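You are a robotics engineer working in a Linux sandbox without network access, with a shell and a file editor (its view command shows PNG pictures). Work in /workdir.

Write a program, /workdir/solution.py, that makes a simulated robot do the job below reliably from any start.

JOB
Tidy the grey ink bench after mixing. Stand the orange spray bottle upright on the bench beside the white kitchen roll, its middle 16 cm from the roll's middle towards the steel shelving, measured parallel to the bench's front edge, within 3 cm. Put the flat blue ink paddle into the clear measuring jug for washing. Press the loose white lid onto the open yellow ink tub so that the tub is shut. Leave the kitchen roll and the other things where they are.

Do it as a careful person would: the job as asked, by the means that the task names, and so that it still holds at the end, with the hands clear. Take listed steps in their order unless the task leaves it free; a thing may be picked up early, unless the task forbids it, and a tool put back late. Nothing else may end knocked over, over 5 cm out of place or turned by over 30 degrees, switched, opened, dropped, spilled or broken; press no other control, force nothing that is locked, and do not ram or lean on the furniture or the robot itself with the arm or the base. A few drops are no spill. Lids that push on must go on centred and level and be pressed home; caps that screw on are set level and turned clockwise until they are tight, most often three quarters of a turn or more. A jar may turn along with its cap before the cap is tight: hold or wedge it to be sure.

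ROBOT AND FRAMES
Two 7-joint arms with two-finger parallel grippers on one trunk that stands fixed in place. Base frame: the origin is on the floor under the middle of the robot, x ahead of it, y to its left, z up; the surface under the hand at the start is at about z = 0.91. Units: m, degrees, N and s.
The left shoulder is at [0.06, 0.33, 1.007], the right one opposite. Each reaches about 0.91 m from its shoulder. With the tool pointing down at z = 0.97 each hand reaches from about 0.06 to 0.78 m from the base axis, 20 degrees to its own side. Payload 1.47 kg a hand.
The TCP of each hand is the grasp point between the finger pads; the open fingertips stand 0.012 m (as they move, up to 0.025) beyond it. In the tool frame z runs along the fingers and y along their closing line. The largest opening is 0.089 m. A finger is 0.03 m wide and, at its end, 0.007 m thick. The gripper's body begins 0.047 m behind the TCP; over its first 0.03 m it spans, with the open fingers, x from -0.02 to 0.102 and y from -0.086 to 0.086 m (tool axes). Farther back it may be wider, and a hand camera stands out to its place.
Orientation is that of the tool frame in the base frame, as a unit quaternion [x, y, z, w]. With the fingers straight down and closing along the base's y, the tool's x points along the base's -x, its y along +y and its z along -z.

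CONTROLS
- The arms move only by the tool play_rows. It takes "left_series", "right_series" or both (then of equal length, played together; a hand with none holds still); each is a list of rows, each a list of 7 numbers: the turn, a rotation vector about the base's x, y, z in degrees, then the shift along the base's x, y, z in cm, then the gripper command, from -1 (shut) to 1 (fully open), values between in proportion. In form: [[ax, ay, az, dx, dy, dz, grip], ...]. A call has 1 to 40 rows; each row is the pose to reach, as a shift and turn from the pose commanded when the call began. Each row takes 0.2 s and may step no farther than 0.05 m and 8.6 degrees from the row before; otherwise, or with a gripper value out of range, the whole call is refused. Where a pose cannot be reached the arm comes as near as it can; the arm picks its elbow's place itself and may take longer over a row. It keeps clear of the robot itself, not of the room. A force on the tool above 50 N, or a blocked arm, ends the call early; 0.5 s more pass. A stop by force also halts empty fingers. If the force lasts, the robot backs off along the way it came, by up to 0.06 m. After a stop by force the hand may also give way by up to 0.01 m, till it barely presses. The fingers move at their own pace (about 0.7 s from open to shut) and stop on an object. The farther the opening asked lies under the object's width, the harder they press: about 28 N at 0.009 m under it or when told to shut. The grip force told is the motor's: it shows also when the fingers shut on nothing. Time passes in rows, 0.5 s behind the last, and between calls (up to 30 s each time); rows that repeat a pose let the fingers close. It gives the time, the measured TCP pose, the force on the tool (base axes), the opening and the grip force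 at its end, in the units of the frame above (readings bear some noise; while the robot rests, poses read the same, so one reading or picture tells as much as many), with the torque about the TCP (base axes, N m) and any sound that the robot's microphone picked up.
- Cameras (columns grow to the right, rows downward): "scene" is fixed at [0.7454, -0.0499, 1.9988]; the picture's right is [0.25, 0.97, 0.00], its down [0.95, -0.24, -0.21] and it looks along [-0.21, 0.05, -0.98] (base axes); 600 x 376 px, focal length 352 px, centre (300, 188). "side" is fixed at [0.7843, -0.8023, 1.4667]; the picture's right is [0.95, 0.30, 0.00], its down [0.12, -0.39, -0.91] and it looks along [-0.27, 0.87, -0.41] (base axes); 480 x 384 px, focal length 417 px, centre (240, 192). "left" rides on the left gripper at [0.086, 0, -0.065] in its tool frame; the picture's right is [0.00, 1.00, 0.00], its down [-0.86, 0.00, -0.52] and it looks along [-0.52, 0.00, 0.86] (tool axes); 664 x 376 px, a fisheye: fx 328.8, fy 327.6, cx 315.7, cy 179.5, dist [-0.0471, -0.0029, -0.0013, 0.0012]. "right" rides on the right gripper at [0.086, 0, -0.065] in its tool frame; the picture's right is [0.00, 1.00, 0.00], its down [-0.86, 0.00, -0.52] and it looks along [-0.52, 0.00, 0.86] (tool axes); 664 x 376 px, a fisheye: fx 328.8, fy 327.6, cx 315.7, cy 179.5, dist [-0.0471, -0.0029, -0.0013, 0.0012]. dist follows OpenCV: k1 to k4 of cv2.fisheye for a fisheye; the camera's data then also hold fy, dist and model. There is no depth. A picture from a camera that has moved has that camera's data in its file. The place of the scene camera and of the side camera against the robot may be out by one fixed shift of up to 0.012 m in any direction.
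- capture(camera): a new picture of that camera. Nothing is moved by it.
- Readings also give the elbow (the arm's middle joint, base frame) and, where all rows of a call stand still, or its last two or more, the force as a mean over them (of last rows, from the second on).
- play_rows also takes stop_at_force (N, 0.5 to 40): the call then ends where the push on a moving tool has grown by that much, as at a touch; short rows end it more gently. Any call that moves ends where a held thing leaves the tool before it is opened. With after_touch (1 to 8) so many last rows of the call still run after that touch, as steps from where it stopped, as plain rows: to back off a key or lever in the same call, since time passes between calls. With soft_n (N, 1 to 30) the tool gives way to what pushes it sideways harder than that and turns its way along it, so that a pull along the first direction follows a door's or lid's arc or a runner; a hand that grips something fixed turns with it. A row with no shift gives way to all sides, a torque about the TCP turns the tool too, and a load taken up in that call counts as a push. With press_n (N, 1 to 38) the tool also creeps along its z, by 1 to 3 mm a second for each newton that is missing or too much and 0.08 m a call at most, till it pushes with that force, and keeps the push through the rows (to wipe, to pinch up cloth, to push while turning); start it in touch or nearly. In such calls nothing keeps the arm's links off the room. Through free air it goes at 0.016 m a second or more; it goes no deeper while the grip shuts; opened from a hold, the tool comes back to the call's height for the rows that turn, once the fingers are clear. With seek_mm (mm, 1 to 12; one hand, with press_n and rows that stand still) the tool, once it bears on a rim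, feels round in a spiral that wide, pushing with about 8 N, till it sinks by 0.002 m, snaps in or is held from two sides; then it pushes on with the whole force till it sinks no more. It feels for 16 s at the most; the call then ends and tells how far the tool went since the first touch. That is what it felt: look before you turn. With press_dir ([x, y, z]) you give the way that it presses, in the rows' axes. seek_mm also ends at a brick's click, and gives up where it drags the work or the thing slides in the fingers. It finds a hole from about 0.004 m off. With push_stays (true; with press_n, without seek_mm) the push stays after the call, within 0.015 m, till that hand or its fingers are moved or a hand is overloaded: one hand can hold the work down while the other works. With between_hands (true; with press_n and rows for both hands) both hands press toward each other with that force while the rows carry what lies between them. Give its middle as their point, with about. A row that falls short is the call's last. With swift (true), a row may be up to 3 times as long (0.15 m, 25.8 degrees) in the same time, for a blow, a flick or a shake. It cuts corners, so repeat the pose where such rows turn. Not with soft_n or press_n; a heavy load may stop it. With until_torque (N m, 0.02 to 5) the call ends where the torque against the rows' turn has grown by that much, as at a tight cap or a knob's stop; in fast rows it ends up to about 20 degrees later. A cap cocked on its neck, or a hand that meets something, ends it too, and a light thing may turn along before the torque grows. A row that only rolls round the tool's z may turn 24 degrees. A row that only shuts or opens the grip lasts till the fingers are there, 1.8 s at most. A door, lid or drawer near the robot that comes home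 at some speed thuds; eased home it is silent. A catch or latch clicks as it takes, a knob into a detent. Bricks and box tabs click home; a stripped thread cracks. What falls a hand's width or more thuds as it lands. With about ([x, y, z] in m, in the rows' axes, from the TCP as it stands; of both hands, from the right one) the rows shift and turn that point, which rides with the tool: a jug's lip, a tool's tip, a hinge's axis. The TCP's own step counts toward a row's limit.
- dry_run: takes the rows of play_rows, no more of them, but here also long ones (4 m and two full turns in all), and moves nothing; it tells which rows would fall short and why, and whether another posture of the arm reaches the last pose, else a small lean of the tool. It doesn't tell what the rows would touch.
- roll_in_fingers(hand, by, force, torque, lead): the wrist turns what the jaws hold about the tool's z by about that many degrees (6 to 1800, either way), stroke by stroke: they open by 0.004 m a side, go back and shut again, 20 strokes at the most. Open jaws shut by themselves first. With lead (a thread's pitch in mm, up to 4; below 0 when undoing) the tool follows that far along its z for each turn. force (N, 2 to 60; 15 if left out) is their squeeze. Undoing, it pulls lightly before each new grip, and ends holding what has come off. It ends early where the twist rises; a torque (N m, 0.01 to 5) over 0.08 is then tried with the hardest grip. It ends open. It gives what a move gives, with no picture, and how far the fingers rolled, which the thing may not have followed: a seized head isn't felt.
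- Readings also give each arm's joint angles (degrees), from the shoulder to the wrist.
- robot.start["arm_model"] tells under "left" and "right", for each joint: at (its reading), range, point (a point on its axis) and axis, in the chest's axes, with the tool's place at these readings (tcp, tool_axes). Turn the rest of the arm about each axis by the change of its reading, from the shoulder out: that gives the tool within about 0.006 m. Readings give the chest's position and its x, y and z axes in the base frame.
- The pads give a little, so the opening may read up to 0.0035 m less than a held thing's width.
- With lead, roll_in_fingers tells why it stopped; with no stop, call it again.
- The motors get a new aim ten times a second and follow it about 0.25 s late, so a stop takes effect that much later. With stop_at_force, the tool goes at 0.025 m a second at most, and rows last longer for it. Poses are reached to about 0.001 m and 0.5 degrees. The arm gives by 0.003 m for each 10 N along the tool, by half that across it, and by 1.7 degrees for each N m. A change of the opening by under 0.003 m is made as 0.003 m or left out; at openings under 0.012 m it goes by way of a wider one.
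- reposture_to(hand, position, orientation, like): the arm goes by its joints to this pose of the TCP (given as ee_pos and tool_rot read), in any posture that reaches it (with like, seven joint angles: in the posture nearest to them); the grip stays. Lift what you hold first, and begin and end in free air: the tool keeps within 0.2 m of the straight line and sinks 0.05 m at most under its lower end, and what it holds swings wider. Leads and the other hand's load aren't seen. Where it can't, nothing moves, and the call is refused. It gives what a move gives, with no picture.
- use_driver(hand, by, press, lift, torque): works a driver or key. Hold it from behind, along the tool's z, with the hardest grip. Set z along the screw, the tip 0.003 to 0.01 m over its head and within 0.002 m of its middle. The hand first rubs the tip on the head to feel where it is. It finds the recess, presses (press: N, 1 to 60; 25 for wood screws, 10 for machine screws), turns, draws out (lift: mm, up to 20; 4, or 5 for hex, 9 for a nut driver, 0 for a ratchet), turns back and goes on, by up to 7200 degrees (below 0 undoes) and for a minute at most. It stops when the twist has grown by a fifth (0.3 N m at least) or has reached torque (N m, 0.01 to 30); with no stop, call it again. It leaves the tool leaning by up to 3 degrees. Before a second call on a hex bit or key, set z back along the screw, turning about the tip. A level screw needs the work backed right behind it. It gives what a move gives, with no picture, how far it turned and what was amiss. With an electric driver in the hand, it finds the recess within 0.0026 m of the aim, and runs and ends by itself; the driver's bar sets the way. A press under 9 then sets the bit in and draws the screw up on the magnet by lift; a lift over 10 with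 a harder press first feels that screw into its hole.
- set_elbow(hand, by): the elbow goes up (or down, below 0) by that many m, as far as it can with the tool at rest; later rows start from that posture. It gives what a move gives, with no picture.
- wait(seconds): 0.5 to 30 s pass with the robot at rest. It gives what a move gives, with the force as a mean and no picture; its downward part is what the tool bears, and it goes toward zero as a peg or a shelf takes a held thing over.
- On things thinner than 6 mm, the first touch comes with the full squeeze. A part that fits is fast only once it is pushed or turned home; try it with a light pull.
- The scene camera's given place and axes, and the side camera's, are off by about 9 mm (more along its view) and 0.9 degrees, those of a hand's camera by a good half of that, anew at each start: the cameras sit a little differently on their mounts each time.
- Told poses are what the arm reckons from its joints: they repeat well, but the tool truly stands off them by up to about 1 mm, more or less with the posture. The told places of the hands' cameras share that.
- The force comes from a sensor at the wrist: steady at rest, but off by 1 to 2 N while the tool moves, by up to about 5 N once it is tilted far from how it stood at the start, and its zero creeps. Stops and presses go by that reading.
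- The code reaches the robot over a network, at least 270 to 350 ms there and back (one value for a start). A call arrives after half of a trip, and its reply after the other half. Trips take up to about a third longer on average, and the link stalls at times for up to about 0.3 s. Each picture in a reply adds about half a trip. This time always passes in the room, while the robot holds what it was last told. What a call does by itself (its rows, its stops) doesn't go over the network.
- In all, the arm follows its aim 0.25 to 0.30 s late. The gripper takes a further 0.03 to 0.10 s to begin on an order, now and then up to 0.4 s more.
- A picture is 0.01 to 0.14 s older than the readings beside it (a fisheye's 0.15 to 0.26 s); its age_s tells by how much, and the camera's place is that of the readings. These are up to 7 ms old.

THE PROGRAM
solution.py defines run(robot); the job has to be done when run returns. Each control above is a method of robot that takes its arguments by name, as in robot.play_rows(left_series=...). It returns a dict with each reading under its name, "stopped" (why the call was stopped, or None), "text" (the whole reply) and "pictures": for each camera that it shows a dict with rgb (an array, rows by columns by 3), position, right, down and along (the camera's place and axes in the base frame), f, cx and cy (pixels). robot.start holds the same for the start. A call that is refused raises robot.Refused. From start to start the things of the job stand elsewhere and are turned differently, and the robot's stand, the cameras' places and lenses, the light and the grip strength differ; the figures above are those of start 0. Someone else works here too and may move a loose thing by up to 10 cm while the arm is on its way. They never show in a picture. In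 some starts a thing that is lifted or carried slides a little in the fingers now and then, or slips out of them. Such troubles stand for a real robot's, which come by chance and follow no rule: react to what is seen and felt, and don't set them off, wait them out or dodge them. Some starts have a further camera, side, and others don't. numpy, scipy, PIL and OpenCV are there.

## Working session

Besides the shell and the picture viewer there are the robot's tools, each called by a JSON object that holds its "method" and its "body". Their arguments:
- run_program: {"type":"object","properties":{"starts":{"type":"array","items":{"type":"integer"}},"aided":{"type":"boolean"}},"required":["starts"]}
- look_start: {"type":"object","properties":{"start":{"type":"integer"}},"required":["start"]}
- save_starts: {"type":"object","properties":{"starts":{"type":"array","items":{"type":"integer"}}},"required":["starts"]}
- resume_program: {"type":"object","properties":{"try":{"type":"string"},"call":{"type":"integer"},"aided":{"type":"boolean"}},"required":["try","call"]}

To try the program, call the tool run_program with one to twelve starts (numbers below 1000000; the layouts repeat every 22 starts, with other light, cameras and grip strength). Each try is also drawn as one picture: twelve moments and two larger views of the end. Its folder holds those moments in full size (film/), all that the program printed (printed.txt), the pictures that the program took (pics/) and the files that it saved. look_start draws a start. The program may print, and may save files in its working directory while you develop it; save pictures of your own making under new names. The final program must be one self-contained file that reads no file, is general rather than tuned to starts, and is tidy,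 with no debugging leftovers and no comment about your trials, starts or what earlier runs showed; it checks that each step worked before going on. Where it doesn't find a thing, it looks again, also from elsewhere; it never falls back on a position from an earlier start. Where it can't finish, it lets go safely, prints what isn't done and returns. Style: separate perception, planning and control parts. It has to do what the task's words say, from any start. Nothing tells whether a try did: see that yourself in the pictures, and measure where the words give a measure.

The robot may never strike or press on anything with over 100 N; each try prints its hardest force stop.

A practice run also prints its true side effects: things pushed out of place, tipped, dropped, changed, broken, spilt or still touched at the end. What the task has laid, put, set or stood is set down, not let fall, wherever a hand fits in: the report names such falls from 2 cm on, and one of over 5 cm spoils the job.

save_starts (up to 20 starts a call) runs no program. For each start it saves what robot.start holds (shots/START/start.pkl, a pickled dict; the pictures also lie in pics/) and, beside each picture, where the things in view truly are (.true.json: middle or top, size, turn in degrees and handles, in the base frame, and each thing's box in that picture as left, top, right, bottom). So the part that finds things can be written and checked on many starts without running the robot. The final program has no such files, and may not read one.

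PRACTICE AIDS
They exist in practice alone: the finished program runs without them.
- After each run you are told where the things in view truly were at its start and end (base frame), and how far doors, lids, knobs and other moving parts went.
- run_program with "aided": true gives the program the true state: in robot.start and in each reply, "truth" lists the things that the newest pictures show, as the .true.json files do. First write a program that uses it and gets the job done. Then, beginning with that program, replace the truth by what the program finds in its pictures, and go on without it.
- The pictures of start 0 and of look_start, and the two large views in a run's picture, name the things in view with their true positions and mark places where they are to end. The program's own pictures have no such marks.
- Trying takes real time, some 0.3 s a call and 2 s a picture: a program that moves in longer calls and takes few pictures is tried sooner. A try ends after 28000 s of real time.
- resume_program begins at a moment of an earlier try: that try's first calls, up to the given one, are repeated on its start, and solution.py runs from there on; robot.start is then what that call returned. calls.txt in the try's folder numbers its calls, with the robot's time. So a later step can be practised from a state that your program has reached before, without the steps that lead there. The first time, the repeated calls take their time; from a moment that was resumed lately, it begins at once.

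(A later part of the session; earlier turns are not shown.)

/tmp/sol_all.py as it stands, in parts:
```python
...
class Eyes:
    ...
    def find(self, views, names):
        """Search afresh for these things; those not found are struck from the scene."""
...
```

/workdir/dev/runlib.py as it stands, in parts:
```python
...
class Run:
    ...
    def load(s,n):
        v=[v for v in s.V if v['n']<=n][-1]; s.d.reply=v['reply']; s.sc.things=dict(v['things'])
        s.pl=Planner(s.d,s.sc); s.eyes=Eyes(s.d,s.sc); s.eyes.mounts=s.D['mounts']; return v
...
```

```bash
cd /workdir; cat src/p2b_places.py
```

```text
# ----- Picking and placing with one hand -----

BACK_OFF = 0.07
LIFT = 0.04 * Z
APPROACH_OPENING = {"bottle": OPEN, "paddle": 0.052, "brush": 0.056, "neck": 0.042}
NECK, NECK_WIDTH = 0.148 * X, 0.032    # in the bottle's frame; the pads may meet its collar
BOTTLE_FROM_ROLL = np.array([0.0, -0.16, 0.0])
# Closing line, distance from the foot, depth and cost. The bottle balances at 0.085 m.
BOTTLE_GRIPS = ((Z, 0.085, -0.012, 0.0), (Y, 0.085, 0.003, 0.35), (Y, 0.085, 0.0, 0.5),
                (Y, 0.085, -0.005, 3.5), (Y, 0.073, -0.002, 8.0))
# Places (x, z) in a handle's middle, and how far beyond them the fingertips go.
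HANDLE_GRIPS = {"paddle": [(x, 0.0, 0.0043) for x in (-0.098, -0.082, -0.02)],
                "brush": [(-0.005, 0.073, 0.018)]}


class Options(NamedTuple):
    """Alternative poses, each with a cost and the offset from which it is approached."""
    poses: np.ndarray
    costs: np.ndarray
    rises: np.ndarray

    def take(self, index):
        return Options(*(part[index] for part in self))

    def best(self, count, extra=0.0):
        """The cheapest few that stay possible with these extra costs, which are added."""
        costs = self.costs + extra
        order = np.argsort(costs)[:count]
        return self._replace(costs=costs).take(order[costs[order] < BLOCKED])


def options(poses, costs=0.0, rise=LIFT):
    poses = np.reshape(poses, (-1, 4, 4))
    return Options(poses, np.zeros(len(poses)) + costs, np.tile(rise, (len(poses), 1)))


def joined(groups):
    return Options(*map(np.concatenate, zip(*groups)))


def grasp_axes(across, tilt, face, roll):
    """Tool axes that close across a thing and lean towards its x by a tilt."""
    along = face * np.cross(X, across) * np.cos(tilt) + X * np.sin(tilt)
    return axes_from(along, np.cross(roll * across, along))


def grasps_of(name):
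    """Tool poses in a thing's frame at which the fingers can take it."""
    grasps, costs, ways = [], [], list(itertools.product((-1, 1), (-1, 1)))
    for tilt, (face, roll) in itertools.product(np.arange(-35, 56, 5) * DEG, ways):
        if name == "bottle":
            for across, x, depth, cost in BOTTLE_GRIPS:
                middle = x * X + face * np.cross(X, across) * depth
                grasps.append(pose(middle, grasp_axes(across, tilt, face, roll)))
                costs.append(0.5 * tilt ** 2 + cost)
        else:
            for x, z, depth in HANDLE_GRIPS[name]:
                tip = x * X + (z + face * (depth - 0.015 * abs(np.sin(tilt)))) * Z
                grasps.append(backed(pose(tip, grasp_axes(Y, tilt, face, roll)),
                                     fingertip_reach(HANDLE_WIDTH)))
                costs.append(1.2 * tilt ** 2 - 3 * x)
    grasps = options(grasps, costs)
    room = room_in_hand(name, grasps.poses, APPROACH_OPENING[name])
    return grasps.best(len(room), np.exp(-np.maximum(room, 0) / 0.004) + BLOCKED * (room < 0.002))


def neck_grasps():
    """Tool poses in the bottle's frame at which the fingertips can take its neck."""
    tilts, leans, rolls = np.array([*itertools.product(
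        np.arange(-30, 31, 10) * DEG, np.arange(0, 360, 7.5) * DEG, (-1, 1))]).T
    axes = about(X, leans) @ grasp_axes(Y, tilts[:, None], 1, rolls[:, None])
    grasps = backed(pose(NECK, axes), fingertip_reach(NECK_WIDTH) - 0.008)
    return options(grasps, tilts ** 2)


def part_at(name, grasp):
    return "neck" if name == "bottle" and grasp[0, 3] > 0.12 else name


def held_width(name, grasp):
    """The opening that a grasp on a thing should give."""
    return {"bottle": np.hypot(BOTTLE_WIDTH * grasp[1, 1], BOTTLE_DEPTH * grasp[2, 1]),
            "neck": NECK_WIDTH}.get(part_at(name, grasp), HANDLE_WIDTH)


def room_for(name, poses, scene, skip=()):
    balls = LOAD_BALLS[name]
    return (scene.distance(transform(poses, balls[:, :3]), (name, *skip)) - balls[:, 3]).min(-1)


def crowding(room, scale):
    return 3 * np.exp(-np.maximum(room, 0) / scale) + BLOCKED * (room < 0.002)


def lifts_of(name, scene):
    """The least lifts that free a thing from its neighbours, straight up or a little to a
    side; those that lead away from the neighbours are the cheaper."""
    here, sides = scene.things[name], np.vstack([0 * X, 0.014 * circle(6)])
    lifts = LIFT + sides[:, None] + np.outer(np.arange(0, 0.11, 0.015), Z)
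    room = room_for(name, shifted(here, lifts), scene)
    lifts = lifts[np.arange(len(sides)), np.minimum(room, 0.004).argmax(1)]
    nearness = expit(-room_for(name, shifted(here, sides), scene) / 0.01)
    return Options(np.tile(here, (len(sides), 1, 1)), 30 * norm(lifts) + 3 * nearness, lifts)


def bottle_goal(scene):
    return place_of(scene.things["roll"]) + BOTTLE_FROM_ROLL


def goals_of(name, scene):
    """The poses in which a thing counts as put away."""
    headings = about(Z, np.arange(0, 360, 15) * DEG)
    if name == "bottle":
        offsets = np.repeat(np.vstack([0 * X, 0.011 * circle(4)]), len(headings), 0)
        upright = np.tile(headings, (5, 1, 1)) @ axes_of(RESTS[name][-1])
        poses = pose(bottle_goal(scene) + offsets, upright) @ pose(-SHAPES[name].middle[1] / 2 * Y)
        room = room_for(name, poses, scene)
        return options(poses, 150 * norm(offsets) + crowding(room, 0.006), 0.05 * Z).best(120)
    if name == "brush":
        offsets = np.vstack([0 * X, 0.012 * circle(8)])
        poses = shifted(scene.brush_home, offsets)
        return options(poses, 50 * norm(offsets) + crowding(room_for(name, poses, scene), 0.01))
    lean = pose(axes=about(Y, 63 * DEG)) @ FACES
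    tips = pose(place_of(scene.things["jug"]), headings) @ pose((0.026, 0, JUG_FLOOR + 0.001))
    poses = (tips[:, None] @ lean @ pose(-PADDLE_HALF * X)).reshape(-1, 4, 4)
    costs = crowding(room_for(name, poses, scene, skip=("jug",)), 0.01)
    if "tub" in scene.things:
        handle_ends = place_of(poses @ pose(-PADDLE_HALF * X))
        apart = norm((handle_ends - place_of(scene.things["tub"]))[:, :2])
        costs += 25 * np.maximum(0.24 - apart, 0)
    return options(poses, costs, (JUG_HEIGHT + 0.02) * Z).best(48)


def free_spots(name, scene, places, headings, random):
    """The poses in which a thing can lie free at some of the places, headed those ways."""
    poses = (on_bench(*places.T[:2], headings) @ pose(-SHAPES[name].middle[0] * X)
             @ random.choice(LYING[name], len(places)))
    inset = scene.inset(transform(poses, LOAD_BALLS[name][:, :3])).min(1) - 0.03
    room = np.minimum(room_for(name, poses, scene), inset)
    free = np.flatnonzero(room > 0.01)[:500]
    return options(poses[free], crowding(room[free], 0.015))


def spots_for(name, scene, random, count=30000):
    """Places all over the bench where a thing can be laid down in between."""
    places = grid(((scene.front, 0.74), (-0.32, 0.5)), 0.008, BENCH).reshape(-1, 3)
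    places = random.choice(places[scene.distance(places + 0.005 * Z, (name,)) > 0.03], count)
    spots = free_spots(name, scene, places, random.uniform(-np.pi, np.pi, count), random)
    here = scene.things[name]
    detour = norm(SHAPES[name].middle_at(spots.poses) - place_of(here))
    crossing = np.mean(room_for(name, line(here, spots.poses, 8), scene) < 0, axis=1)
    return spots._replace(costs=spots.costs + 2 * detour + 3 * crossing)


class Transfer(NamedTuple):
    """With which hand and grasp a thing is taken, the path to it and where it may go."""
    cost: float
    hand: str
    grasp: np.ndarray
    lift: np.ndarray
    path: np.ndarray
    destinations: tuple    # groups of places; for a drag, the one pose in which it ends


class Transfers:
    """Chooses hand, grasp and destination for a thing. Where no grasp serves both for
    picking it up and for its goal, it goes by way of a spot where it is taken anew."""

    RELAY_COST = 7.0

    def __init__(self, planner):
        self.planner, self.scene = planner, planner.scene
        self.failures = []    # thing, hand and grasp of each try that came to nothing

    def legs(self, name, tools, rises):
        """The straight ways out of grasping poses: back along the fingers, and up."""
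        skip = (name,)
        return [Leg(np.concatenate([tools[:, None], line(tools, ends, 3)], 1),
                    APPROACH_OPENING[name], skip, low=True)
                for ends in (backed(tools, BACK_OFF), shifted(tools, rises))]

    def visits(self, hand, name, grasps, places):
        """Costs (grasps, places) of the hand holding the thing at each of the places."""
        tools = (places.poses[None] @ grasps.poses[:, None]).reshape(-1, 4, 4)
        rises = np.tile(places.rises, (len(grasps.poses), 1))
        costs = np.full(len(tools), BLOCKED)
        likely = self.planner.plausible(hand, tools, APPROACH_OPENING[name], (name,))
        if likely.any():
            joints = self.planner.postures(hand, tools[likely])
            costs[likely] = sum(self.planner.rate(hand, joints, leg._replace(alone=True))[1]
                                for leg in self.legs(name, tools[likely], rises[likely])) / 2
            costs[costs >= BLOCKED / 2] = BLOCKED
        return costs.reshape(len(grasps.poses), len(places.poses))

    def cheapest_visits(self, hand, name, grasps, places):
        """For each grasp, the cost of the best of the places."""
        return (self.visits(hand, name, grasps, places) + places.costs).min(1, initial=BLOCKED)

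    def destinations(self, name):
        """The goals, the spots from which one more transfer reaches a goal, and any other
        spots, each with the cost of what is then still to do."""
        goals, grasps = goals_of(name, self.scene), grasps_of(name)
        spots = spots_for(name, self.scene, self.planner.random)
        onward = np.full(len(spots.poses), BLOCKED)
        for hand in HANDS:
            last = grasps.best(24, self.cheapest_visits(hand, name, grasps, goals))
            leaving = self.visits(hand, name, last, spots) + last.costs[:, None]
            onward = np.minimum(onward, leaving.min(0, initial=BLOCKED))
        remote = 40 * np.abs(SHAPES[name].middle_at(spots.poses)[:, 0] - 0.5)
        return (goals, spots.best(200, onward + self.RELAY_COST),
                spots.best(100, remote + 3 * self.RELAY_COST))

    def refuges(self, name, origin, count=3000):
        """Destinations for a poorly held thing, rated by how far it has to move and turn."""
        here, random = self.scene.things[name], self.planner.random
        places = random.normal(SHAPES[name].middle_at(here), 0.08, (count, 3))
        headings = np.arctan2(here[1, 0], here[0, 0]) + 0.3 * random.standard_cauchy(count)
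        spots = joined([options(origin), free_spots(name, self.scene, places, headings, random)])
        heights = np.clip(here[2, 3] - spots.poses[:, 2, 3], 0.01, LIFT[2])
        refuges = joined([spots._replace(rises=np.outer(heights, Z)), goals_of(name, self.scene)])
        return (refuges.best(count, 60 * displacement(name, here, refuges.poses)),)

    def grasps(self, name, hand):
        """The grasps on a thing, those dearer that are like one that has failed."""
        grasps = grasps_of(name)
        alike = [norm(rotation_vector(axes_of(inverse(failed) @ grasps.poses))) < 12 * DEG
                 for *which, failed in self.failures if which == [name, hand]]
        return grasps._replace(costs=grasps.costs + 2 * np.sum(alike, 0))

    def picks(self, name, destinations):
        """Promising hands, grasps and lifts for the thing where it is now, with their costs."""
        here, choices = lifts_of(name, self.scene), []
        places = joined(destinations)
        for hand in HANDS:
            grasps = self.grasps(name, hand)
            lifting = self.visits(hand, name, grasps, here) + here.costs
            usable = grasps._replace(rises=here.rises[lifting.argmin(1)]).best(40, lifting.min(1))
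            for grasp, cost, lift in zip(*usable):
                onward = self.cheapest_visits(hand, name, options(grasp), places)[0]
                choices.append((cost + onward, hand, grasp, lift, cost))
        choices.sort(key=lambda choice: choice[0])
        return [choice for cost, *choice in choices[:24] if cost < BLOCKED]

    def plan(self, name):
        """The best transfer among those that were thought through to their end. A bottle
        that no hand can lift is dragged."""
        destinations, transfers = self.destinations(name), []
        for hand, grasp, lift, cost in self.picks(name, destinations):
            if len(transfers) < 6:
                with suppress(Setback):
                    way, lifted = self.way_to_pick(hand, name, grasp, lift)
                    onward, _ = self.way_to_place(hand, name, grasp, destinations, lifted)
                    cost += way.cost + onward.cost
                    transfers.append(Transfer(cost, hand, grasp, lift, way.path, destinations))
        if not transfers and name == "bottle":
            return self.plan_drag()
        if not transfers:
            raise Setback(f"neither hand can take the {name}")
        return min(transfers, key=lambda transfer: transfer.cost)

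    def drag_ends(self):
        """Places to which the bottle can be dragged, rated by how well it is taken there."""
        here, random = self.scene.things["bottle"], self.planner.random
        neck = pose(transform(here, NECK[None])[0])
        moves = pose(random.uniform(-0.15, 0.15, (2000, 3)) * (1, 1, 0),
                     about(Z, random.normal(0, 12 * DEG, 2000)))
        ends = neck @ moves @ inverse(neck) @ here
        room = room_for("bottle", line(here, ends, 10), self.scene)
        free = room.min(1) >= min(room_for("bottle", here, self.scene), 0.005)
        inside = self.scene.inset(SHAPES["bottle"].middle_at(ends)) > 0.14
        ends = options(ends, crowding(room[:, -1], 0.015) + 10 * norm(place_of(moves)))
        ends, grasps = ends.best(150, BLOCKED * ~(free & inside)), grasps_of("bottle")
        taking = np.min([self.visits(hand, "bottle", grasps, ends) for hand in HANDS], 0)
        return ends.best(6, (taking + grasps.costs[:, None]).min(0))

    def plan_drag(self):
        """The best way to drag the bottle by its neck to a handier place."""
        here, opening = self.scene.things["bottle"], APPROACH_OPENING["neck"]
        ends, necks, drags = self.drag_ends(), neck_grasps(), []
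        for hand in HANDS:
            usable = self.planner.plausible(hand, here @ necks.poses, opening)
            which, where = np.nonzero(np.outer(usable, ends.costs))
            first, last = here @ necks.poses[which], ends.poses[where] @ necks.poses[which]
            legs = [Leg(line(backed(first, BACK_OFF), first), opening, low=True)] + [
                Leg(paths, opening, ("bottle",), low=True)
                for paths in (line(first, last), line(last, backed(last, BACK_OFF)))]
            with suppress(Setback):
                way = self.planner.route(
                    hand, backed(first, BACK_OFF), then=legs, tries=400, polish=2,
                    costs=necks.costs[which] + ends.costs[where],
                    stance=self.planner.stance(hand)._replace(opening=opening))
                drags.append(Transfer(way.cost, hand, necks.poses[which[way.index]], 0.002 * Z,
                                      way.path, ends.poses[where[way.index]]))
        if not drags:
            raise Setback("neither hand can take the bottle")
        return min(drags, key=lambda drag: drag.cost)

    def way_to_pick(self, hand, name, grasp, lift):
        """The route to just before a grasp, and the arm's stance once the thing is lifted."""
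        tool = self.scene.things[name] @ grasp
        back, up = self.legs(name, tool[None], lift)
        stance = self.planner.stance(hand)._replace(opening=APPROACH_OPENING[name])
        way = self.planner.route(hand, back.paths[:, -1], stance=stance,
                                 then=(back._replace(paths=back.paths[:, ::-1]), up))
        return way, Stance(up.paths[0, -1], way.joints, held_width(name, grasp))

    def way_to_place(self, hand, name, grasp, destinations, stance=None, direct=False):
        """The route with the thing to above a place, and that place. The destinations
        are groups of places, the better kinds first."""
        balls = LOAD_BALLS[name]
        load = np.c_[seen_from(grasp, balls[:, :3]), balls[:, 3]]
        ways = []
        for places in destinations:
            places = places.best(10, self.visits(hand, name, options(grasp), places)[0])
            if len(places.poses) and not any(way.cost < 3 * places.costs[0] for way, _ in ways):
                back, up = self.legs(name, places.poses @ grasp, places.rises)
                with suppress(Setback):
                    way = self.planner.route(hand, up.paths[:, -1], (name,), load, tries=300,
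                                             then=(up._replace(paths=up.paths[:, ::-1]), back),
                                             costs=2 * places.costs, stance=stance,
                                             polish=1 if stance else 5, direct=direct)
                    ways.append((way, places.poses[way.index]))
        if not ways:
            raise Setback(f"there is nowhere to put the {name} as it is held")
        return min(ways, key=lambda choice: choice[0].cost)
```

```bash
cd /workdir; cat src/p1c_eyes.py src/p2a_paths.py
```

```text
# ----- Keeping the scene up to date -----

SURE = {"bottle": 0.55, "paddle": 0.65, "brush": 0.5,
        "tub": 0.5, "roll": 0.5, "lid": 0.5, "jug": 0.18}


def displacement(name, before, after):
    """How far a thing has moved: its middle if it is round, else the root mean square."""
    if name in RINGS:
        return norm(place_of(after - before))
    corners = SHAPES[name].corners
    return np.sqrt(np.mean(norm(transform(after, corners) - transform(before, corners)) ** 2, -1))


def has_moved(name, before, after):
    return displacement(name, before, after) > (0.015 if name == "brush" else 0.011)


class Review(NamedTuple):
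    """The things that have moved, those missing from their places and those out of sight."""
    moved: list
    missing: list
    unseen: list


class Eyes:
    """Takes pictures and writes what they show into the scene."""

    def __init__(self, driver, scene):
        self.driver, self.scene = driver, scene
        self.cameras = tuple(driver.robot.start["pictures"])
        self.fixed = tuple(camera for camera in self.cameras if camera not in HANDS)
        self.mounts = {}
        self.random = np.random.default_rng(0)

    def view(self, camera, picture):
        centres, radii = zip(*(self.driver.balls(hand) for hand in HANDS))
        return View(camera, picture, (np.vstack(centres), np.concatenate(radii)),
                    self.mounts.get(camera, np.eye(4)), self.scene.things.get("jug"))

    def look(self, *cameras):
        return [self.view(camera, self.driver.picture(camera))
                for camera in cameras or self.cameras]

    def past_load(self, views):
        """The views, as far as the carried thing is not in the way."""
        name = self.scene.carried
        if name not in self.scene.things:
            return views
        return [view.without(SHAPES[name], self.scene.things[name]) for view in views]

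    def learn_room(self, views):
        self.mounts = calibrate(views)
        self.scene.front, self.scene.wall, self.scene.end = find_bench(views)

    def search(self, views, name, near=None):
        """Look for a thing all over the bench, or within reach of a place."""
        if name not in RINGS:
            return find_coloured(views, name, self.scene, self.random)
        area = SEARCH_AREA if near is None else around(place_of(near), 0.13)
        finds = [find_round(views, name, self.scene, area)]
        if name == "lid":
            if "tub" in self.scene.things:
                area = around(place_of(self.scene.things["tub"]), 0.13)
            finds.append(find_round(views, name, self.scene, area, LID_SEAT + 0.003))
        return max(finds, key=lambda find: find[1])

    def find(self, views, names):
        """Search afresh for these things; those not found are struck from the scene."""
        things, views = self.scene.things, self.past_load(views)
        for name in names:
            things.pop(name, None)
        for name in names:
            found, certainty = self.search(views, name)
            if certainty > SURE[name]:
                things[name] = found
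        self.scene.infer_tub()

    def check(self, views, name, known):
        if name in RINGS:
            return fit_rings(views, RINGS[name], known)
        return fit_resting(views, name, known, 0.01, 0.1)

    def review(self, views, names):
        """Follow up these things in the views, and tell what has become of them."""
        things, views = self.scene.things, self.past_load(views)
        moved, missing, unseen = [], [], []
        for name in names:
            if name == "tub" and self.scene.covered():
                continue
            found, certainty = self.check(views, name, things[name])
            if certainty is None:
                unseen.append(name)
                continue
            if certainty < 1.2 * SURE[name]:
                elsewhere, better = self.search(views, name, things[name])
                if better > 1.4 * certainty:
                    found, certainty = elsewhere, better
            if certainty < SURE[name]:
                missing.append(name)
            elif has_moved(name, things[name], found):
                things[name] = found
                moved.append(name)
        self.scene.infer_tub()
        return Review(moved, missing, unseen)

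    def measure(self, views, name):
        """Refine where a resting thing is from close views. Tells whether they show it
        at about its place; None if they leave that open."""
        known, views = self.scene.things[name], self.past_load(views)
        if name in RINGS:
            found, certainty = fit_rings(views, RINGS[name], known, reach=0.012)
        else:
            found, certainty = fit_resting(views, name, known, 0.004, 0.03)
        if certainty is None:
            return None
        if certainty > SURE[name]:
            self.scene.things[name] = found
            self.scene.infer_tub()
        if certainty < 0.6 * SURE[name] or has_moved(name, known, found):
            return False
        return True if certainty > SURE[name] else None

    def grasp_seen(self, views, hand, name, grasp):
        """The tool's pose in the frame of what it holds, as the views show it. Between
        the pads a thing can only slide along them and swing about the closing line."""
        tool, freedom = self.driver.pose(hand), ((0.008, 0.002, 0.008), (0.03, 0.15, 0.03))
        filled = filling(views, name, self.random)

        def fit(guess):
            found, certainty = fit_outline(views, name, guess, freedom, tool)
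            seen = inverse(found) @ tool
            if certainty is None or room_in_hand(name, seen, self.driver.opening(hand)) < -0.005:
                return 0.0, 0.0, grasp
            return certainty + 0.5 * filled(found), certainty, seen

        merit, certainty, seen = fit(tool @ inverse(grasp))
        guesses = tool @ pose(axes=about(Y, np.array([-24, -12, 12, 24]) * DEG)) @ inverse(grasp)
        if certainty < 1.2 * SURE[name]:
            downward = -tool[2, :3]
            slips = pose(self.random.normal(0.015 * downward, 0.02, (3000, 3)) * (1, 0, 1),
                         about(Y, self.random.normal(0, 25 * DEG, 3000)))
            slipped = tool @ slips @ inverse(grasp)
            guesses = np.concatenate([guesses, slipped[np.argsort(-filled(slipped))[:6]]])
        other = max(map(fit, guesses), key=lambda result: result[0])
        if other[0] > merit + 0.1:
            _, certainty, seen = other
        return seen if certainty > SURE[name] else grasp


# =============================================================================
# Planning: paths, grasps and places, rated on a model of the whole robot
# =============================================================================

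BLOCKED = 1000.0
TRAITS = 15
STRAIGHT = -9.0 * np.eye(TRAITS)[9]    # the traits of a path without any arch
WRIST = 0.247    # how far the wrist lies behind the TCP
EASY_POSTURE = np.array([0, -46, 0, 115, 0, 69, 0]) * DEG


def reaching(position, tilt, yaw=0.0):
    """Tool pose with the fingers raised forward from straight down, camera on top."""
    return pose(position, about(Z, yaw) @ about(Y, -tilt) @ axes_from(-Z, X))


def ready_pose(hand):
    return reaching((0.40, 0.33 * SIDE[hand], 1.31), 42 * DEG)


def aside_pose(hand):
    return reaching((0.30, 0.45 * SIDE[hand], 1.36), 50 * DEG, -20 * DEG * SIDE[hand])


def blend(start, end, share, long_way=False):
    """Orientations (n, k, 3, 3) between two: the tool's axis swings over by the
    shortest way while the tool twists about it, the short or the long way round."""
    normal = np.cross(start[..., 2], end[..., 2])
    angle = np.arctan2(norm(normal), (start[..., 2] * end[..., 2]).sum(-1))
    swing = unit(normal) * angle[..., None]
    rest = (rotation(swing) @ start).swapaxes(-1, -2) @ end
    twist = np.arctan2(rest[..., 1, 0], rest[..., 0, 0])
    twist = twist - 2 * np.pi * np.sign(twist) * long_way
    swung = rotation(swing[..., None, :] * share[..., None]) @ start[..., None, :, :]
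    return swung @ about(Z, twist[..., None] * share)


def line(start, end, steps=4, long_way=False):
    """Straight paths (..., steps, 4, 4) that begin one step after the start."""
    share = np.arange(1, steps + 1) / steps
    first, last = place_of(start)[..., None, :], place_of(end)[..., None, :]
    return pose(first + (last - first) * share[:, None],
                blend(axes_of(start), axes_of(end), share, long_way))


def curves(start, ends, traits, steps=22):
    """An arched path from the start to each of the ends. Its shape follows from a row of
    TRAITS numbers, which are meant to be drawn from a normal distribution."""
    bulges, bow, shares = np.split(traits, (6, 9), 1)
    spread, early, late, begin, finish, way_round = ndtr(shares).T[..., None]
    time = np.arange(1, steps + 1) / steps
    share = (time + (1 - np.cos(np.pi * time)) / 2)[:, None] / 2
    first, last = place_of(start), place_of(ends)
    inner = [first + (last - first) * along + spread * (0.12 * Z + 0.11 * bulge) for along, bulge
             in ((0.4 * early, bulges[:, :3]), (0.2 + 0.75 * late, bulges[:, 3:]))]
    weights = (1 - share) ** (3, 2, 1, 0) * share ** (0, 1, 2, 3) * (1, 3, 3, 1)
    places = weights @ np.stack([np.broadcast_to(first, last.shape), *inner, last], 1)
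    begin, finish = 0.35 * spread * begin, 0.35 * spread * finish
    turned = np.clip((share.T - begin) / (1 - begin - finish), 0, 1)
    axes = blend(axes_of(start), axes_of(ends), turned, way_round[:, 0] < 0.3)
    return pose(places, rotation((0.3 * spread * bow)[:, None] * np.sin(np.pi * share)) @ axes)


class Leg(NamedTuple):
    """A stretch of motion, as alternative tool paths (n, k, 4, 4)."""
    paths: np.ndarray
    opening: float
    skip: tuple = ()          # things that are no obstacle to it
    load: np.ndarray = None   # balls round what is carried, in the tool frame
    low: bool = False         # the fingers are meant to come down to the bench
    alone: bool = False       # the other arm will not stand where it is now


class Stance(NamedTuple):
    """How an arm stands."""
    tool: np.ndarray
    joints: np.ndarray
    opening: float


class Route(NamedTuple):
    """A path, which of the ends it leads to, its cost and the joints when all is done."""
    path: np.ndarray
    index: int
    cost: float
    joints: np.ndarray


class Planner:
    """Finds motions for one arm at a time, given the scene and the robot's state."""

    def __init__(self, state, scene):
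        self.state, self.scene, self.arms = state, scene, state.arms
        self.random = np.random.default_rng(0)

    def body(self, hand, joints, leg):
        """Centres (n, k, m, 3) and radii of the balls round the arm and its load."""
        centres, radii = self.arms[hand].balls(joints.reshape(-1, 7), leg.opening)
        centres = centres.reshape(joints.shape[:2] + (-1, 3))
        if leg.load is not None:
            centres = np.concatenate([centres, transform(leg.paths, leg.load[:, :3])], 2)
            radii = np.r_[radii, leg.load[:, 3]]
        return centres, radii

    def gaps(self, centres, radii, leg, other_arm):
        """The room (n, k) round a body at each step of its paths."""
        first_link = len(hand_balls(0))
        gaps = self.scene.distance(centres, leg.skip)
        above = centres[..., 2] - BENCH
        above[..., first_link:first_link + 2] = 1.0
        if leg.low:
            fingers = above[..., :FINGER_BALLS]
            fingers[fingers > radii[:FINGER_BALLS] - 0.001] = 1.0
        gaps = np.minimum(np.minimum(gaps, above), norm(centres[..., :2]) - 0.06) - radii
        gaps = gaps.min(-1)
        if other_arm is not None:
            other, sizes = other_arm
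            for i in range(FINGER_BALLS - 4, len(sizes)):
                apart = norm(centres - other[..., i, None, :]) - radii - sizes[i]
                gaps = np.minimum(gaps, apart.min(-1) - 0.005)
        return gaps

    def margin(self, hand, joints):
        """How far joint paths keep from the limits and from a stretched or folded elbow."""
        low, high = self.arms[hand].limits
        margin = np.minimum(joints - low, high - joints)
        margin[..., 3] = np.minimum(joints[..., 3] - 15 * DEG, 162 * DEG - joints[..., 3])
        return np.maximum(margin.min((1, 2)), 0)

    def strain(self, hand, start, joints, misses):
        """Cost of joint paths: their length, and nearness to limits and singularities."""
        margin = self.margin(hand, joints)
        start = np.broadcast_to(start, joints[:, 0].shape)[:, None]
        steps = np.diff(joints, axis=1, prepend=start)
        straight_wrist = np.exp(-(joints[..., 5] / (12 * DEG)) ** 2).mean(1)
        twisted = (joints[:, -1, [2, 4]] ** 2).sum(1)
        cost = (0.08 * norm(steps).sum(1) + 0.3 * (steps ** 2).sum(2).max(1) + 0.1 * twisted
                + straight_wrist + np.exp(-margin / (8 * DEG)))
        return cost + BLOCKED * ((misses.max(1) > 0.002) | (margin < 3 * DEG))

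    def rate(self, hand, start, leg, least=0.0):
        """End postures and costs of a leg's paths; less room than least blocks one."""
        joints, misses = self.arms[hand].follow(start, leg.paths)
        cost = self.strain(hand, start, joints, misses)
        able = cost < BLOCKED
        if able.any():
            leg = leg._replace(paths=leg.paths[able])
            centres, radii = self.body(hand, joints[able], leg)
            other = None if leg.alone else self.state.balls(OTHER[hand])
            gaps = self.gaps(centres, radii, leg, other)
            tight = np.exp(-np.maximum(gaps, 0) / 0.012)
            cost[able] += 1.5 * (tight.max(1) + tight.mean(1)) + 8 * tight.max(1) ** 4
            cost[able] += BLOCKED * (gaps.min(1) < least)
            if leg.load is not None:
                cost[able] += self.hazard(centres[:, :, -len(leg.load):], leg)
        return joints[:, -1], cost

    def hazard(self, load, leg):
        """Cost of carrying things high, over other things, over the ink or off the bench."""
        height = load[..., 2].min(2) - BENCH
        outside = np.maximum(0.05 - self.scene.inset(load.mean(2)), 0)
        below = load * (1, 1, 0) + (BENCH + 0.03) * Z
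        room = (self.scene.distance(below, leg.skip) - leg.load[:, 3]).min(2)
        cost = 8 * height + 100 * height ** 2 + 40 * outside + 10 * expit((0.005 - room) / 0.008)
        if "tub" in self.scene.things:
            from_ink = norm((load - place_of(self.scene.things["tub"]))[..., :2]).min(2)
            cost += 40 * np.maximum(TUB_RADIUS + 0.03 - from_ink, 0)
        lasting = np.maximum(norm(np.gradient(place_of(leg.paths), axis=1)) / 0.02, 1)
        return (cost * lasting).mean(1)

    def plausible(self, hand, tools, opening, skip=()):
        """Which tool poses are roughly in reach and leave the gripper itself free."""
        balls = hand_balls(opening)
        wrists = place_of(backed(tools, WRIST))
        able = (norm(wrists - self.arms[hand].shoulder) < 0.73) & (wrists[:, 2] > BENCH + 0.04)
        leg = Leg(tools[able, None], opening, skip, low=True)
        able[able] = self.gaps(transform(leg.paths, balls[:, :3]), balls[:, 3], leg, None)[:, 0] > 0
        return able

    def postures(self, hand, tools):
        """The joints with which the arm would come to tool poses, after swinging towards
        them. The tool twists the long way round where the wrist would run out of turn."""
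        arm = self.arms[hand]
        x, y, _ = (place_of(backed(tools, WRIST)) - arm.shoulder).T
        swung = EASY_POSTURE + np.outer(np.arctan2(y, x), np.eye(7)[0])
        starts = pose(*(part[:, 7] for part in arm.frames(swung)))
        joints = arm.follow(swung, line(starts, tools, 7))[0][:, -1]
        wound = np.abs(joints[:, 6]) > arm.limits[1, 6] - 5 * DEG
        if wound.any():
            paths = line(starts[wound], tools[wound], 9, long_way=True)
            joints[wound] = arm.follow(swung[wound], paths)[0][:, -1]
        return joints

    def stance(self, hand):
        return Stance(self.state.pose(hand), self.state.joints(hand), self.state.opening(hand))

    def room_at(self, hand, stance, leg):
        leg = leg._replace(paths=stance.tool[None, None])
        centres, radii = self.body(hand, stance.joints[None, None], leg)
        return self.gaps(centres, radii, leg, self.state.balls(OTHER[hand])).min()

    def route(self, hand, ends, skip=(), load=None, then=(), costs=0.0, tries=160,
              stance=None, homing=0.0, polish=0, direct=False):
        """The best path through free air to one of the ends, from a stance or from where
        the arm is. The legs in then, which hold one path for each end, must be possible
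        after it. Homing is how much it matters that the arm ends in an easy posture, and
        polish how many times the best paths are varied in search of better ones. If direct,
        any straight path is better than a curved one."""
        ends, stance = ends.reshape(-1, 4, 4), stance or self.stance(hand)
        leg = Leg(None, stance.opening, skip, load)
        least = min(self.room_at(hand, stance, leg) - 0.002, 0.003)

        def best_of(chosen, traits):
            paths = curves(stance.tool, ends[chosen], traits)
            joints, cost = self.rate(hand, stance.joints, leg._replace(paths=paths), least)
            cost += np.broadcast_to(costs, len(ends))[chosen] + homing * norm(joints - EASY_POSTURE)
            for later in then:
                later = later._replace(paths=later.paths.reshape(len(ends), -1, 4, 4)[chosen])
                joints, more = self.rate(hand, joints, later)
                cost += more
            order = np.argsort(cost)[:8]
            route = Route(*(part[order[0]] for part in (paths, chosen, cost, joints)))
            return route, chosen[order], traits[order]

        if direct:
            route = best_of(np.arange(len(ends)), np.tile(STRAIGHT, (len(ends), 1)))[0]
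            if route.cost < BLOCKED:
                return route
        for count in (tries, 3 * tries) if len(ends) else ():
            route, chosen, traits = best_of(np.arange(count) % len(ends),
                                            self.random.normal(size=(count, TRAITS)))
            if route.cost < BLOCKED:
                for _ in range(polish):
                    sizes = np.linspace(0, 0.8, 16)[:, None, None]
                    traits = traits + sizes * self.random.normal(size=(16, *traits.shape))
                    route, chosen, traits = best_of(np.tile(chosen, 16), np.vstack(traits))
                return route
        raise Setback(f"there is no free way for the {hand} hand")

    def viewpoint(self, hand, target, distance, slant):
        """A path to where the hand's camera has a free look at a target, from about
        that distance; slant is how far from straight above it may well look."""
        count = 120
        lean = self.random.normal(0, slant, (count, 3)) * (1, 1, 0)
        eyes = target + unit(Z + lean) * distance * self.random.uniform(0.9, 1.5, (count, 1))
        rightward = about(Z, self.random.uniform(-4, 1, count)) @ X
        cameras = pose(eyes, axes_from(target - eyes, rightward))
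        tools = cameras @ pose(axes=about(X, -0.12)) @ inverse(CAMERA_IN_TOOL)
        centres, radii = self.state.balls(OTHER[hand])
        sight = np.linspace(eyes, target, 12)[:-2]
        hidden = (norm(sight[..., None, :] - centres) - radii).min((0, 2)) < 0.03
        hidden |= self.scene.distance(sight[:-2]).min(0) < 0.0
        costs = 0.5 * norm(lean) / slant + 2 * norm(eyes - target) / distance + 5 * hidden
        return self.route(hand, tools, costs=costs, tries=3 * count)
```

```bash
cd /workdir/dev; cat slips.py; cat > t17.py <<'E'
import glob,pickle,re,os,numpy as np
for f in sorted(glob.glob('/workdir/runs/*/log.txt')):
    d=os.path.dirname(f)
    if int(os.path.basename(d)[:3])<20: continue
    L=open(f).read().split('\n')
    ev=[(i,l) for i,l in enumerate(L) if '! play_rows' in l and 'left the tool' in l]
    if not ev: continue
    try: D=pickle.load(open(d+'/dev.pkl','rb'))
    except Exception: continue
    for i,l in ev:
        n=int(l.split()[0]); h='left' if '(left' in l else 'right'
        name=[x for x in L[:i] if ' pick ' in x and 'SETB' not in x][-1].split()[-1]
        prev=[v for v in D['views'] if v['n']<n][-1]; nx=[v for v in D['views'] if v['n']>n][:1]
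        t=prev['truth'].get(name)
        print(os.path.basename(d),n,name,h,'prev',n-prev['n'],'z%.3f'%prev['reply'][h+'_ee_pos'][2],'tilt',t and t[2],'next w',nx and nx[0]['reply'][h+'_gripper_width'],'heard' in l, l[l.find('stopped in'):][:18])
E
python t17.py
```

```text
from far2 import *
from plan import pdesc
import re
for f in sorted(glob.glob('/workdir/runs/0*_start*/dev.pkl')):
    d=os.path.dirname(f); L=open(d+'/log.txt').read().split('\n')
    try: D=pickle.load(open(f,'rb'))
    except Exception: continue
    what=None; ng=None
    for i,l in enumerate(L):
        m=re.match(r' *(\d+) +[\d.]+ +pick (\w+)$',l)
        if m: what=m[2]
        m=re.match(r' *(\d+) +([\d.]+) +grip -> (\w+) 0.0[27]',l)
        if m: tg=float(m[2]); ng=int(m[1])
        if 'bring' in l: what=None
        m=re.match(r' *(\d+) +([\d.]+) +! play_rows.*row (\d+) \((\w+) hand\): the held thing',l)
        if m and what and ng:
            n=int(m[1]); V=D['views']; b=[v for v in V if v['n']<ng][-1]; a=[v for v in V if v['n']>n+3][:4][-1]
            pre=[v for v in V if v['n']<n][-1]
            def t(v,k): return v['truth'][k] if k in v['truth'] else None
            o='%s %s call %d (+%d) row %s dt %.1f'%(os.path.basename(d),what,n,n-ng,m[3],float(m[2])-tg)
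            for k in (what,'brush'):
                if t(b,k) and t(a,k): o+=' | %s from %s by %s yaw %d->%d tilt %d'%(k,t(b,k)[0][:2].round(2),np.round((t(a,k)[0]-t(b,k)[0])*100,0),t(b,k)[1],t(a,k)[1],t(a,k)[2])
            print(o.replace('. ',' ').replace('  ',' '))
022_start16 205 bottle left prev 1 z0.981 tilt 107 next w 0.0 False stopped in row 4 (
022_start16 295 paddle right prev 13 z1.062 tilt 122 next w 0.0452 False stopped in row 4 (
022_start4 535 paddle right prev 135 z1.060 tilt 56 next w 0.0448 False stopped in row 5 (
022_start4 778 paddle left prev 59 z1.061 tilt 56 next w 0.0448 False stopped in row 5 (
022_start9 107 paddle left prev 1 z0.984 tilt 0 next w 0.0 False stopped in row 9 (
022_start9 170 paddle right prev 1 z0.984 tilt 0 next w 0.0 False stopped in row 6 (
027_start14 187 paddle left prev 1 z1.132 tilt 122 next w 0.0448 False stopped in row 8 (
028_start14 191 paddle right prev 9 z1.134 tilt 122 next w 0.044 False stopped in row 3 (
028_start18 35 bottle left prev 1 z0.979 tilt 95 next w 0.0 False stopped in row 5 (
028_start19 161 paddle left prev 1 z1.134 tilt 122 next w 0.0447 False stopped in row 8 (
029_start21 66 bottle left prev 2 z0.934 tilt 95 next w 0.0 False stopped in row 6 (
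029_start21 95 bottle left prev 1 z0.976 tilt 95 next w 0.0 False stopped in row 9 (
029_start44 106 paddle left prev 2 z0.940 tilt 0 next w 0.0 False stopped in row 6 (
029_start44 135 paddle left prev 1 z0.985 tilt 0 next w 0.0 False stopped in row 10 
029_start44 254 paddle left prev 6 z1.131 tilt 54 next w 0.0452 False stopped in row 3 (
029_start46 188 paddle left prev 9 z1.132 tilt 56 next w 0.0452 False stopped in row 4 (
029_start47 31 bottle left prev 2 z0.935 tilt 95 next w 0.0195 False stopped in row 6 (
031_start50 35 bottle left prev 1 z0.976 tilt 95 next w 0.0 False stopped in row 5 (
031_start50 85 bottle left prev 1 z0.976 tilt 95 next w 0.0 False stopped in row 9 (
031_start53 35 bottle left prev 1 z0.980 tilt 94 next w 0.0 True stopped in row 20 
033_start70 62 bottle left prev 1 z0.995 tilt 110 next w 0.0431 False stopped in row 26 
033_start70 66 bottle left prev 1 z1.000 tilt 95 next w 0.0 False stopped in row 1 (
033_start70 95 bottle left prev 2 z0.932 tilt 95 next w 0.0 False stopped in row 6 (
033_start70 273 paddle left prev 2 z0.941 tilt 0 next w 0.0 False stopped in row 6 (
033_start70 356 paddle right prev 3 z1.132 tilt 122 next w 0.0453 False stopped in row 2 (
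033_start70 366 paddle right prev 13 z1.132 tilt 122 next w 0.0453 False stopped in row 3 (
033_start72 74 bottle left prev 1 z0.975 tilt 91 next w 0.0 False stopped in row 3 (
033_start74 35 bottle left prev 1 z0.971 tilt 95 next w 0.0 False stopped in row 5 (
033_start74 104 bottle right prev 2 z0.931 tilt 95 next w 0.0 False stopped in row 6 (
033_start74 105 bottle right prev 3 z0.931 tilt 95 next w 0.0 False stopped in row 2 (
033_start74 243 paddle left prev 9 z1.134 tilt 122 next w 0.0451 False stopped in row 4 (
033_start75 31 bottle left prev 2 z0.935 tilt 95 next w 0.0 False stopped in row 6 (
033_start76 116 bottle left prev 1 z0.972 tilt 95 next w 0.0 False stopped in row 32 
034_start70 81 bottle left prev 1 z0.977 tilt 95 next w 0.0 False stopped in row 5 (
034_start70 332 paddle right prev 9 z0.935 tilt 56 next w 0.0453 False stopped in row 7 (
034_start76 125 paddle right prev 2 z0.939 tilt 0 next w 0.0 False stopped in row 5 (
035_start67 31 bottle left prev 2 z0.934 tilt 95 next w 0.0 False stopped in row 5 (
035_start67 227 paddle right prev 1 z0.980 tilt 0 next w 0.0 False stopped in row 7 (
035_start71 138 paddle right prev 2 z0.940 tilt 0 next w 0.0 False stopped in row 6 (
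035_start71 167 paddle right prev 2 z0.940 tilt 0 next w 0.0 False stopped in row 5 (
035_start79 31 bottle left prev 2 z0.934 tilt 95 next w 0.0136 False stopped in row 6 (
035_start79 68 bottle left prev 1 z0.974 tilt 95 next w 0.0 False stopped in row 5 (
035_start79 230 paddle left prev 2 z0.978 tilt 1 next w 0.0 False stopped in row 4 (
035_start81 78 bottle left prev 2 z0.934 tilt 95 next w 0.0317 False stopped in row 5 (
035_start81 82 bottle left prev 1 z0.983 tilt 95 next w 0.0 False stopped in row 7 (
035_start81 159 paddle left prev 2 z0.938 tilt 0 next w 0.0 False stopped in row 5 (
035_start82 193 paddle left prev 9 z1.134 tilt 122 next w 0.0448 False stopped in row 4 (
036_start85 126 paddle right prev 2 z0.941 tilt 0 next w 0.0 False stopped in row 6 (
036_start86 193 paddle right prev 9 z1.132 tilt 122 next w 0.0451 False stopped in row 4 (
036_start91 39 bottle left prev 1 z1.019 tilt 104 next w 0.0 True stopped in row 17 
036_start91 127 bottle left prev 1 z1.027 tilt 32 next w 0.0276 False stopped in row 12 
036_start91 140 bottle left prev 1 z1.289 tilt 44 next w 0.0 True stopped in row 9 (
036_start92 146 paddle left prev 9 z1.133 tilt 122 next w 0.044 False stopped in row 5 (
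```

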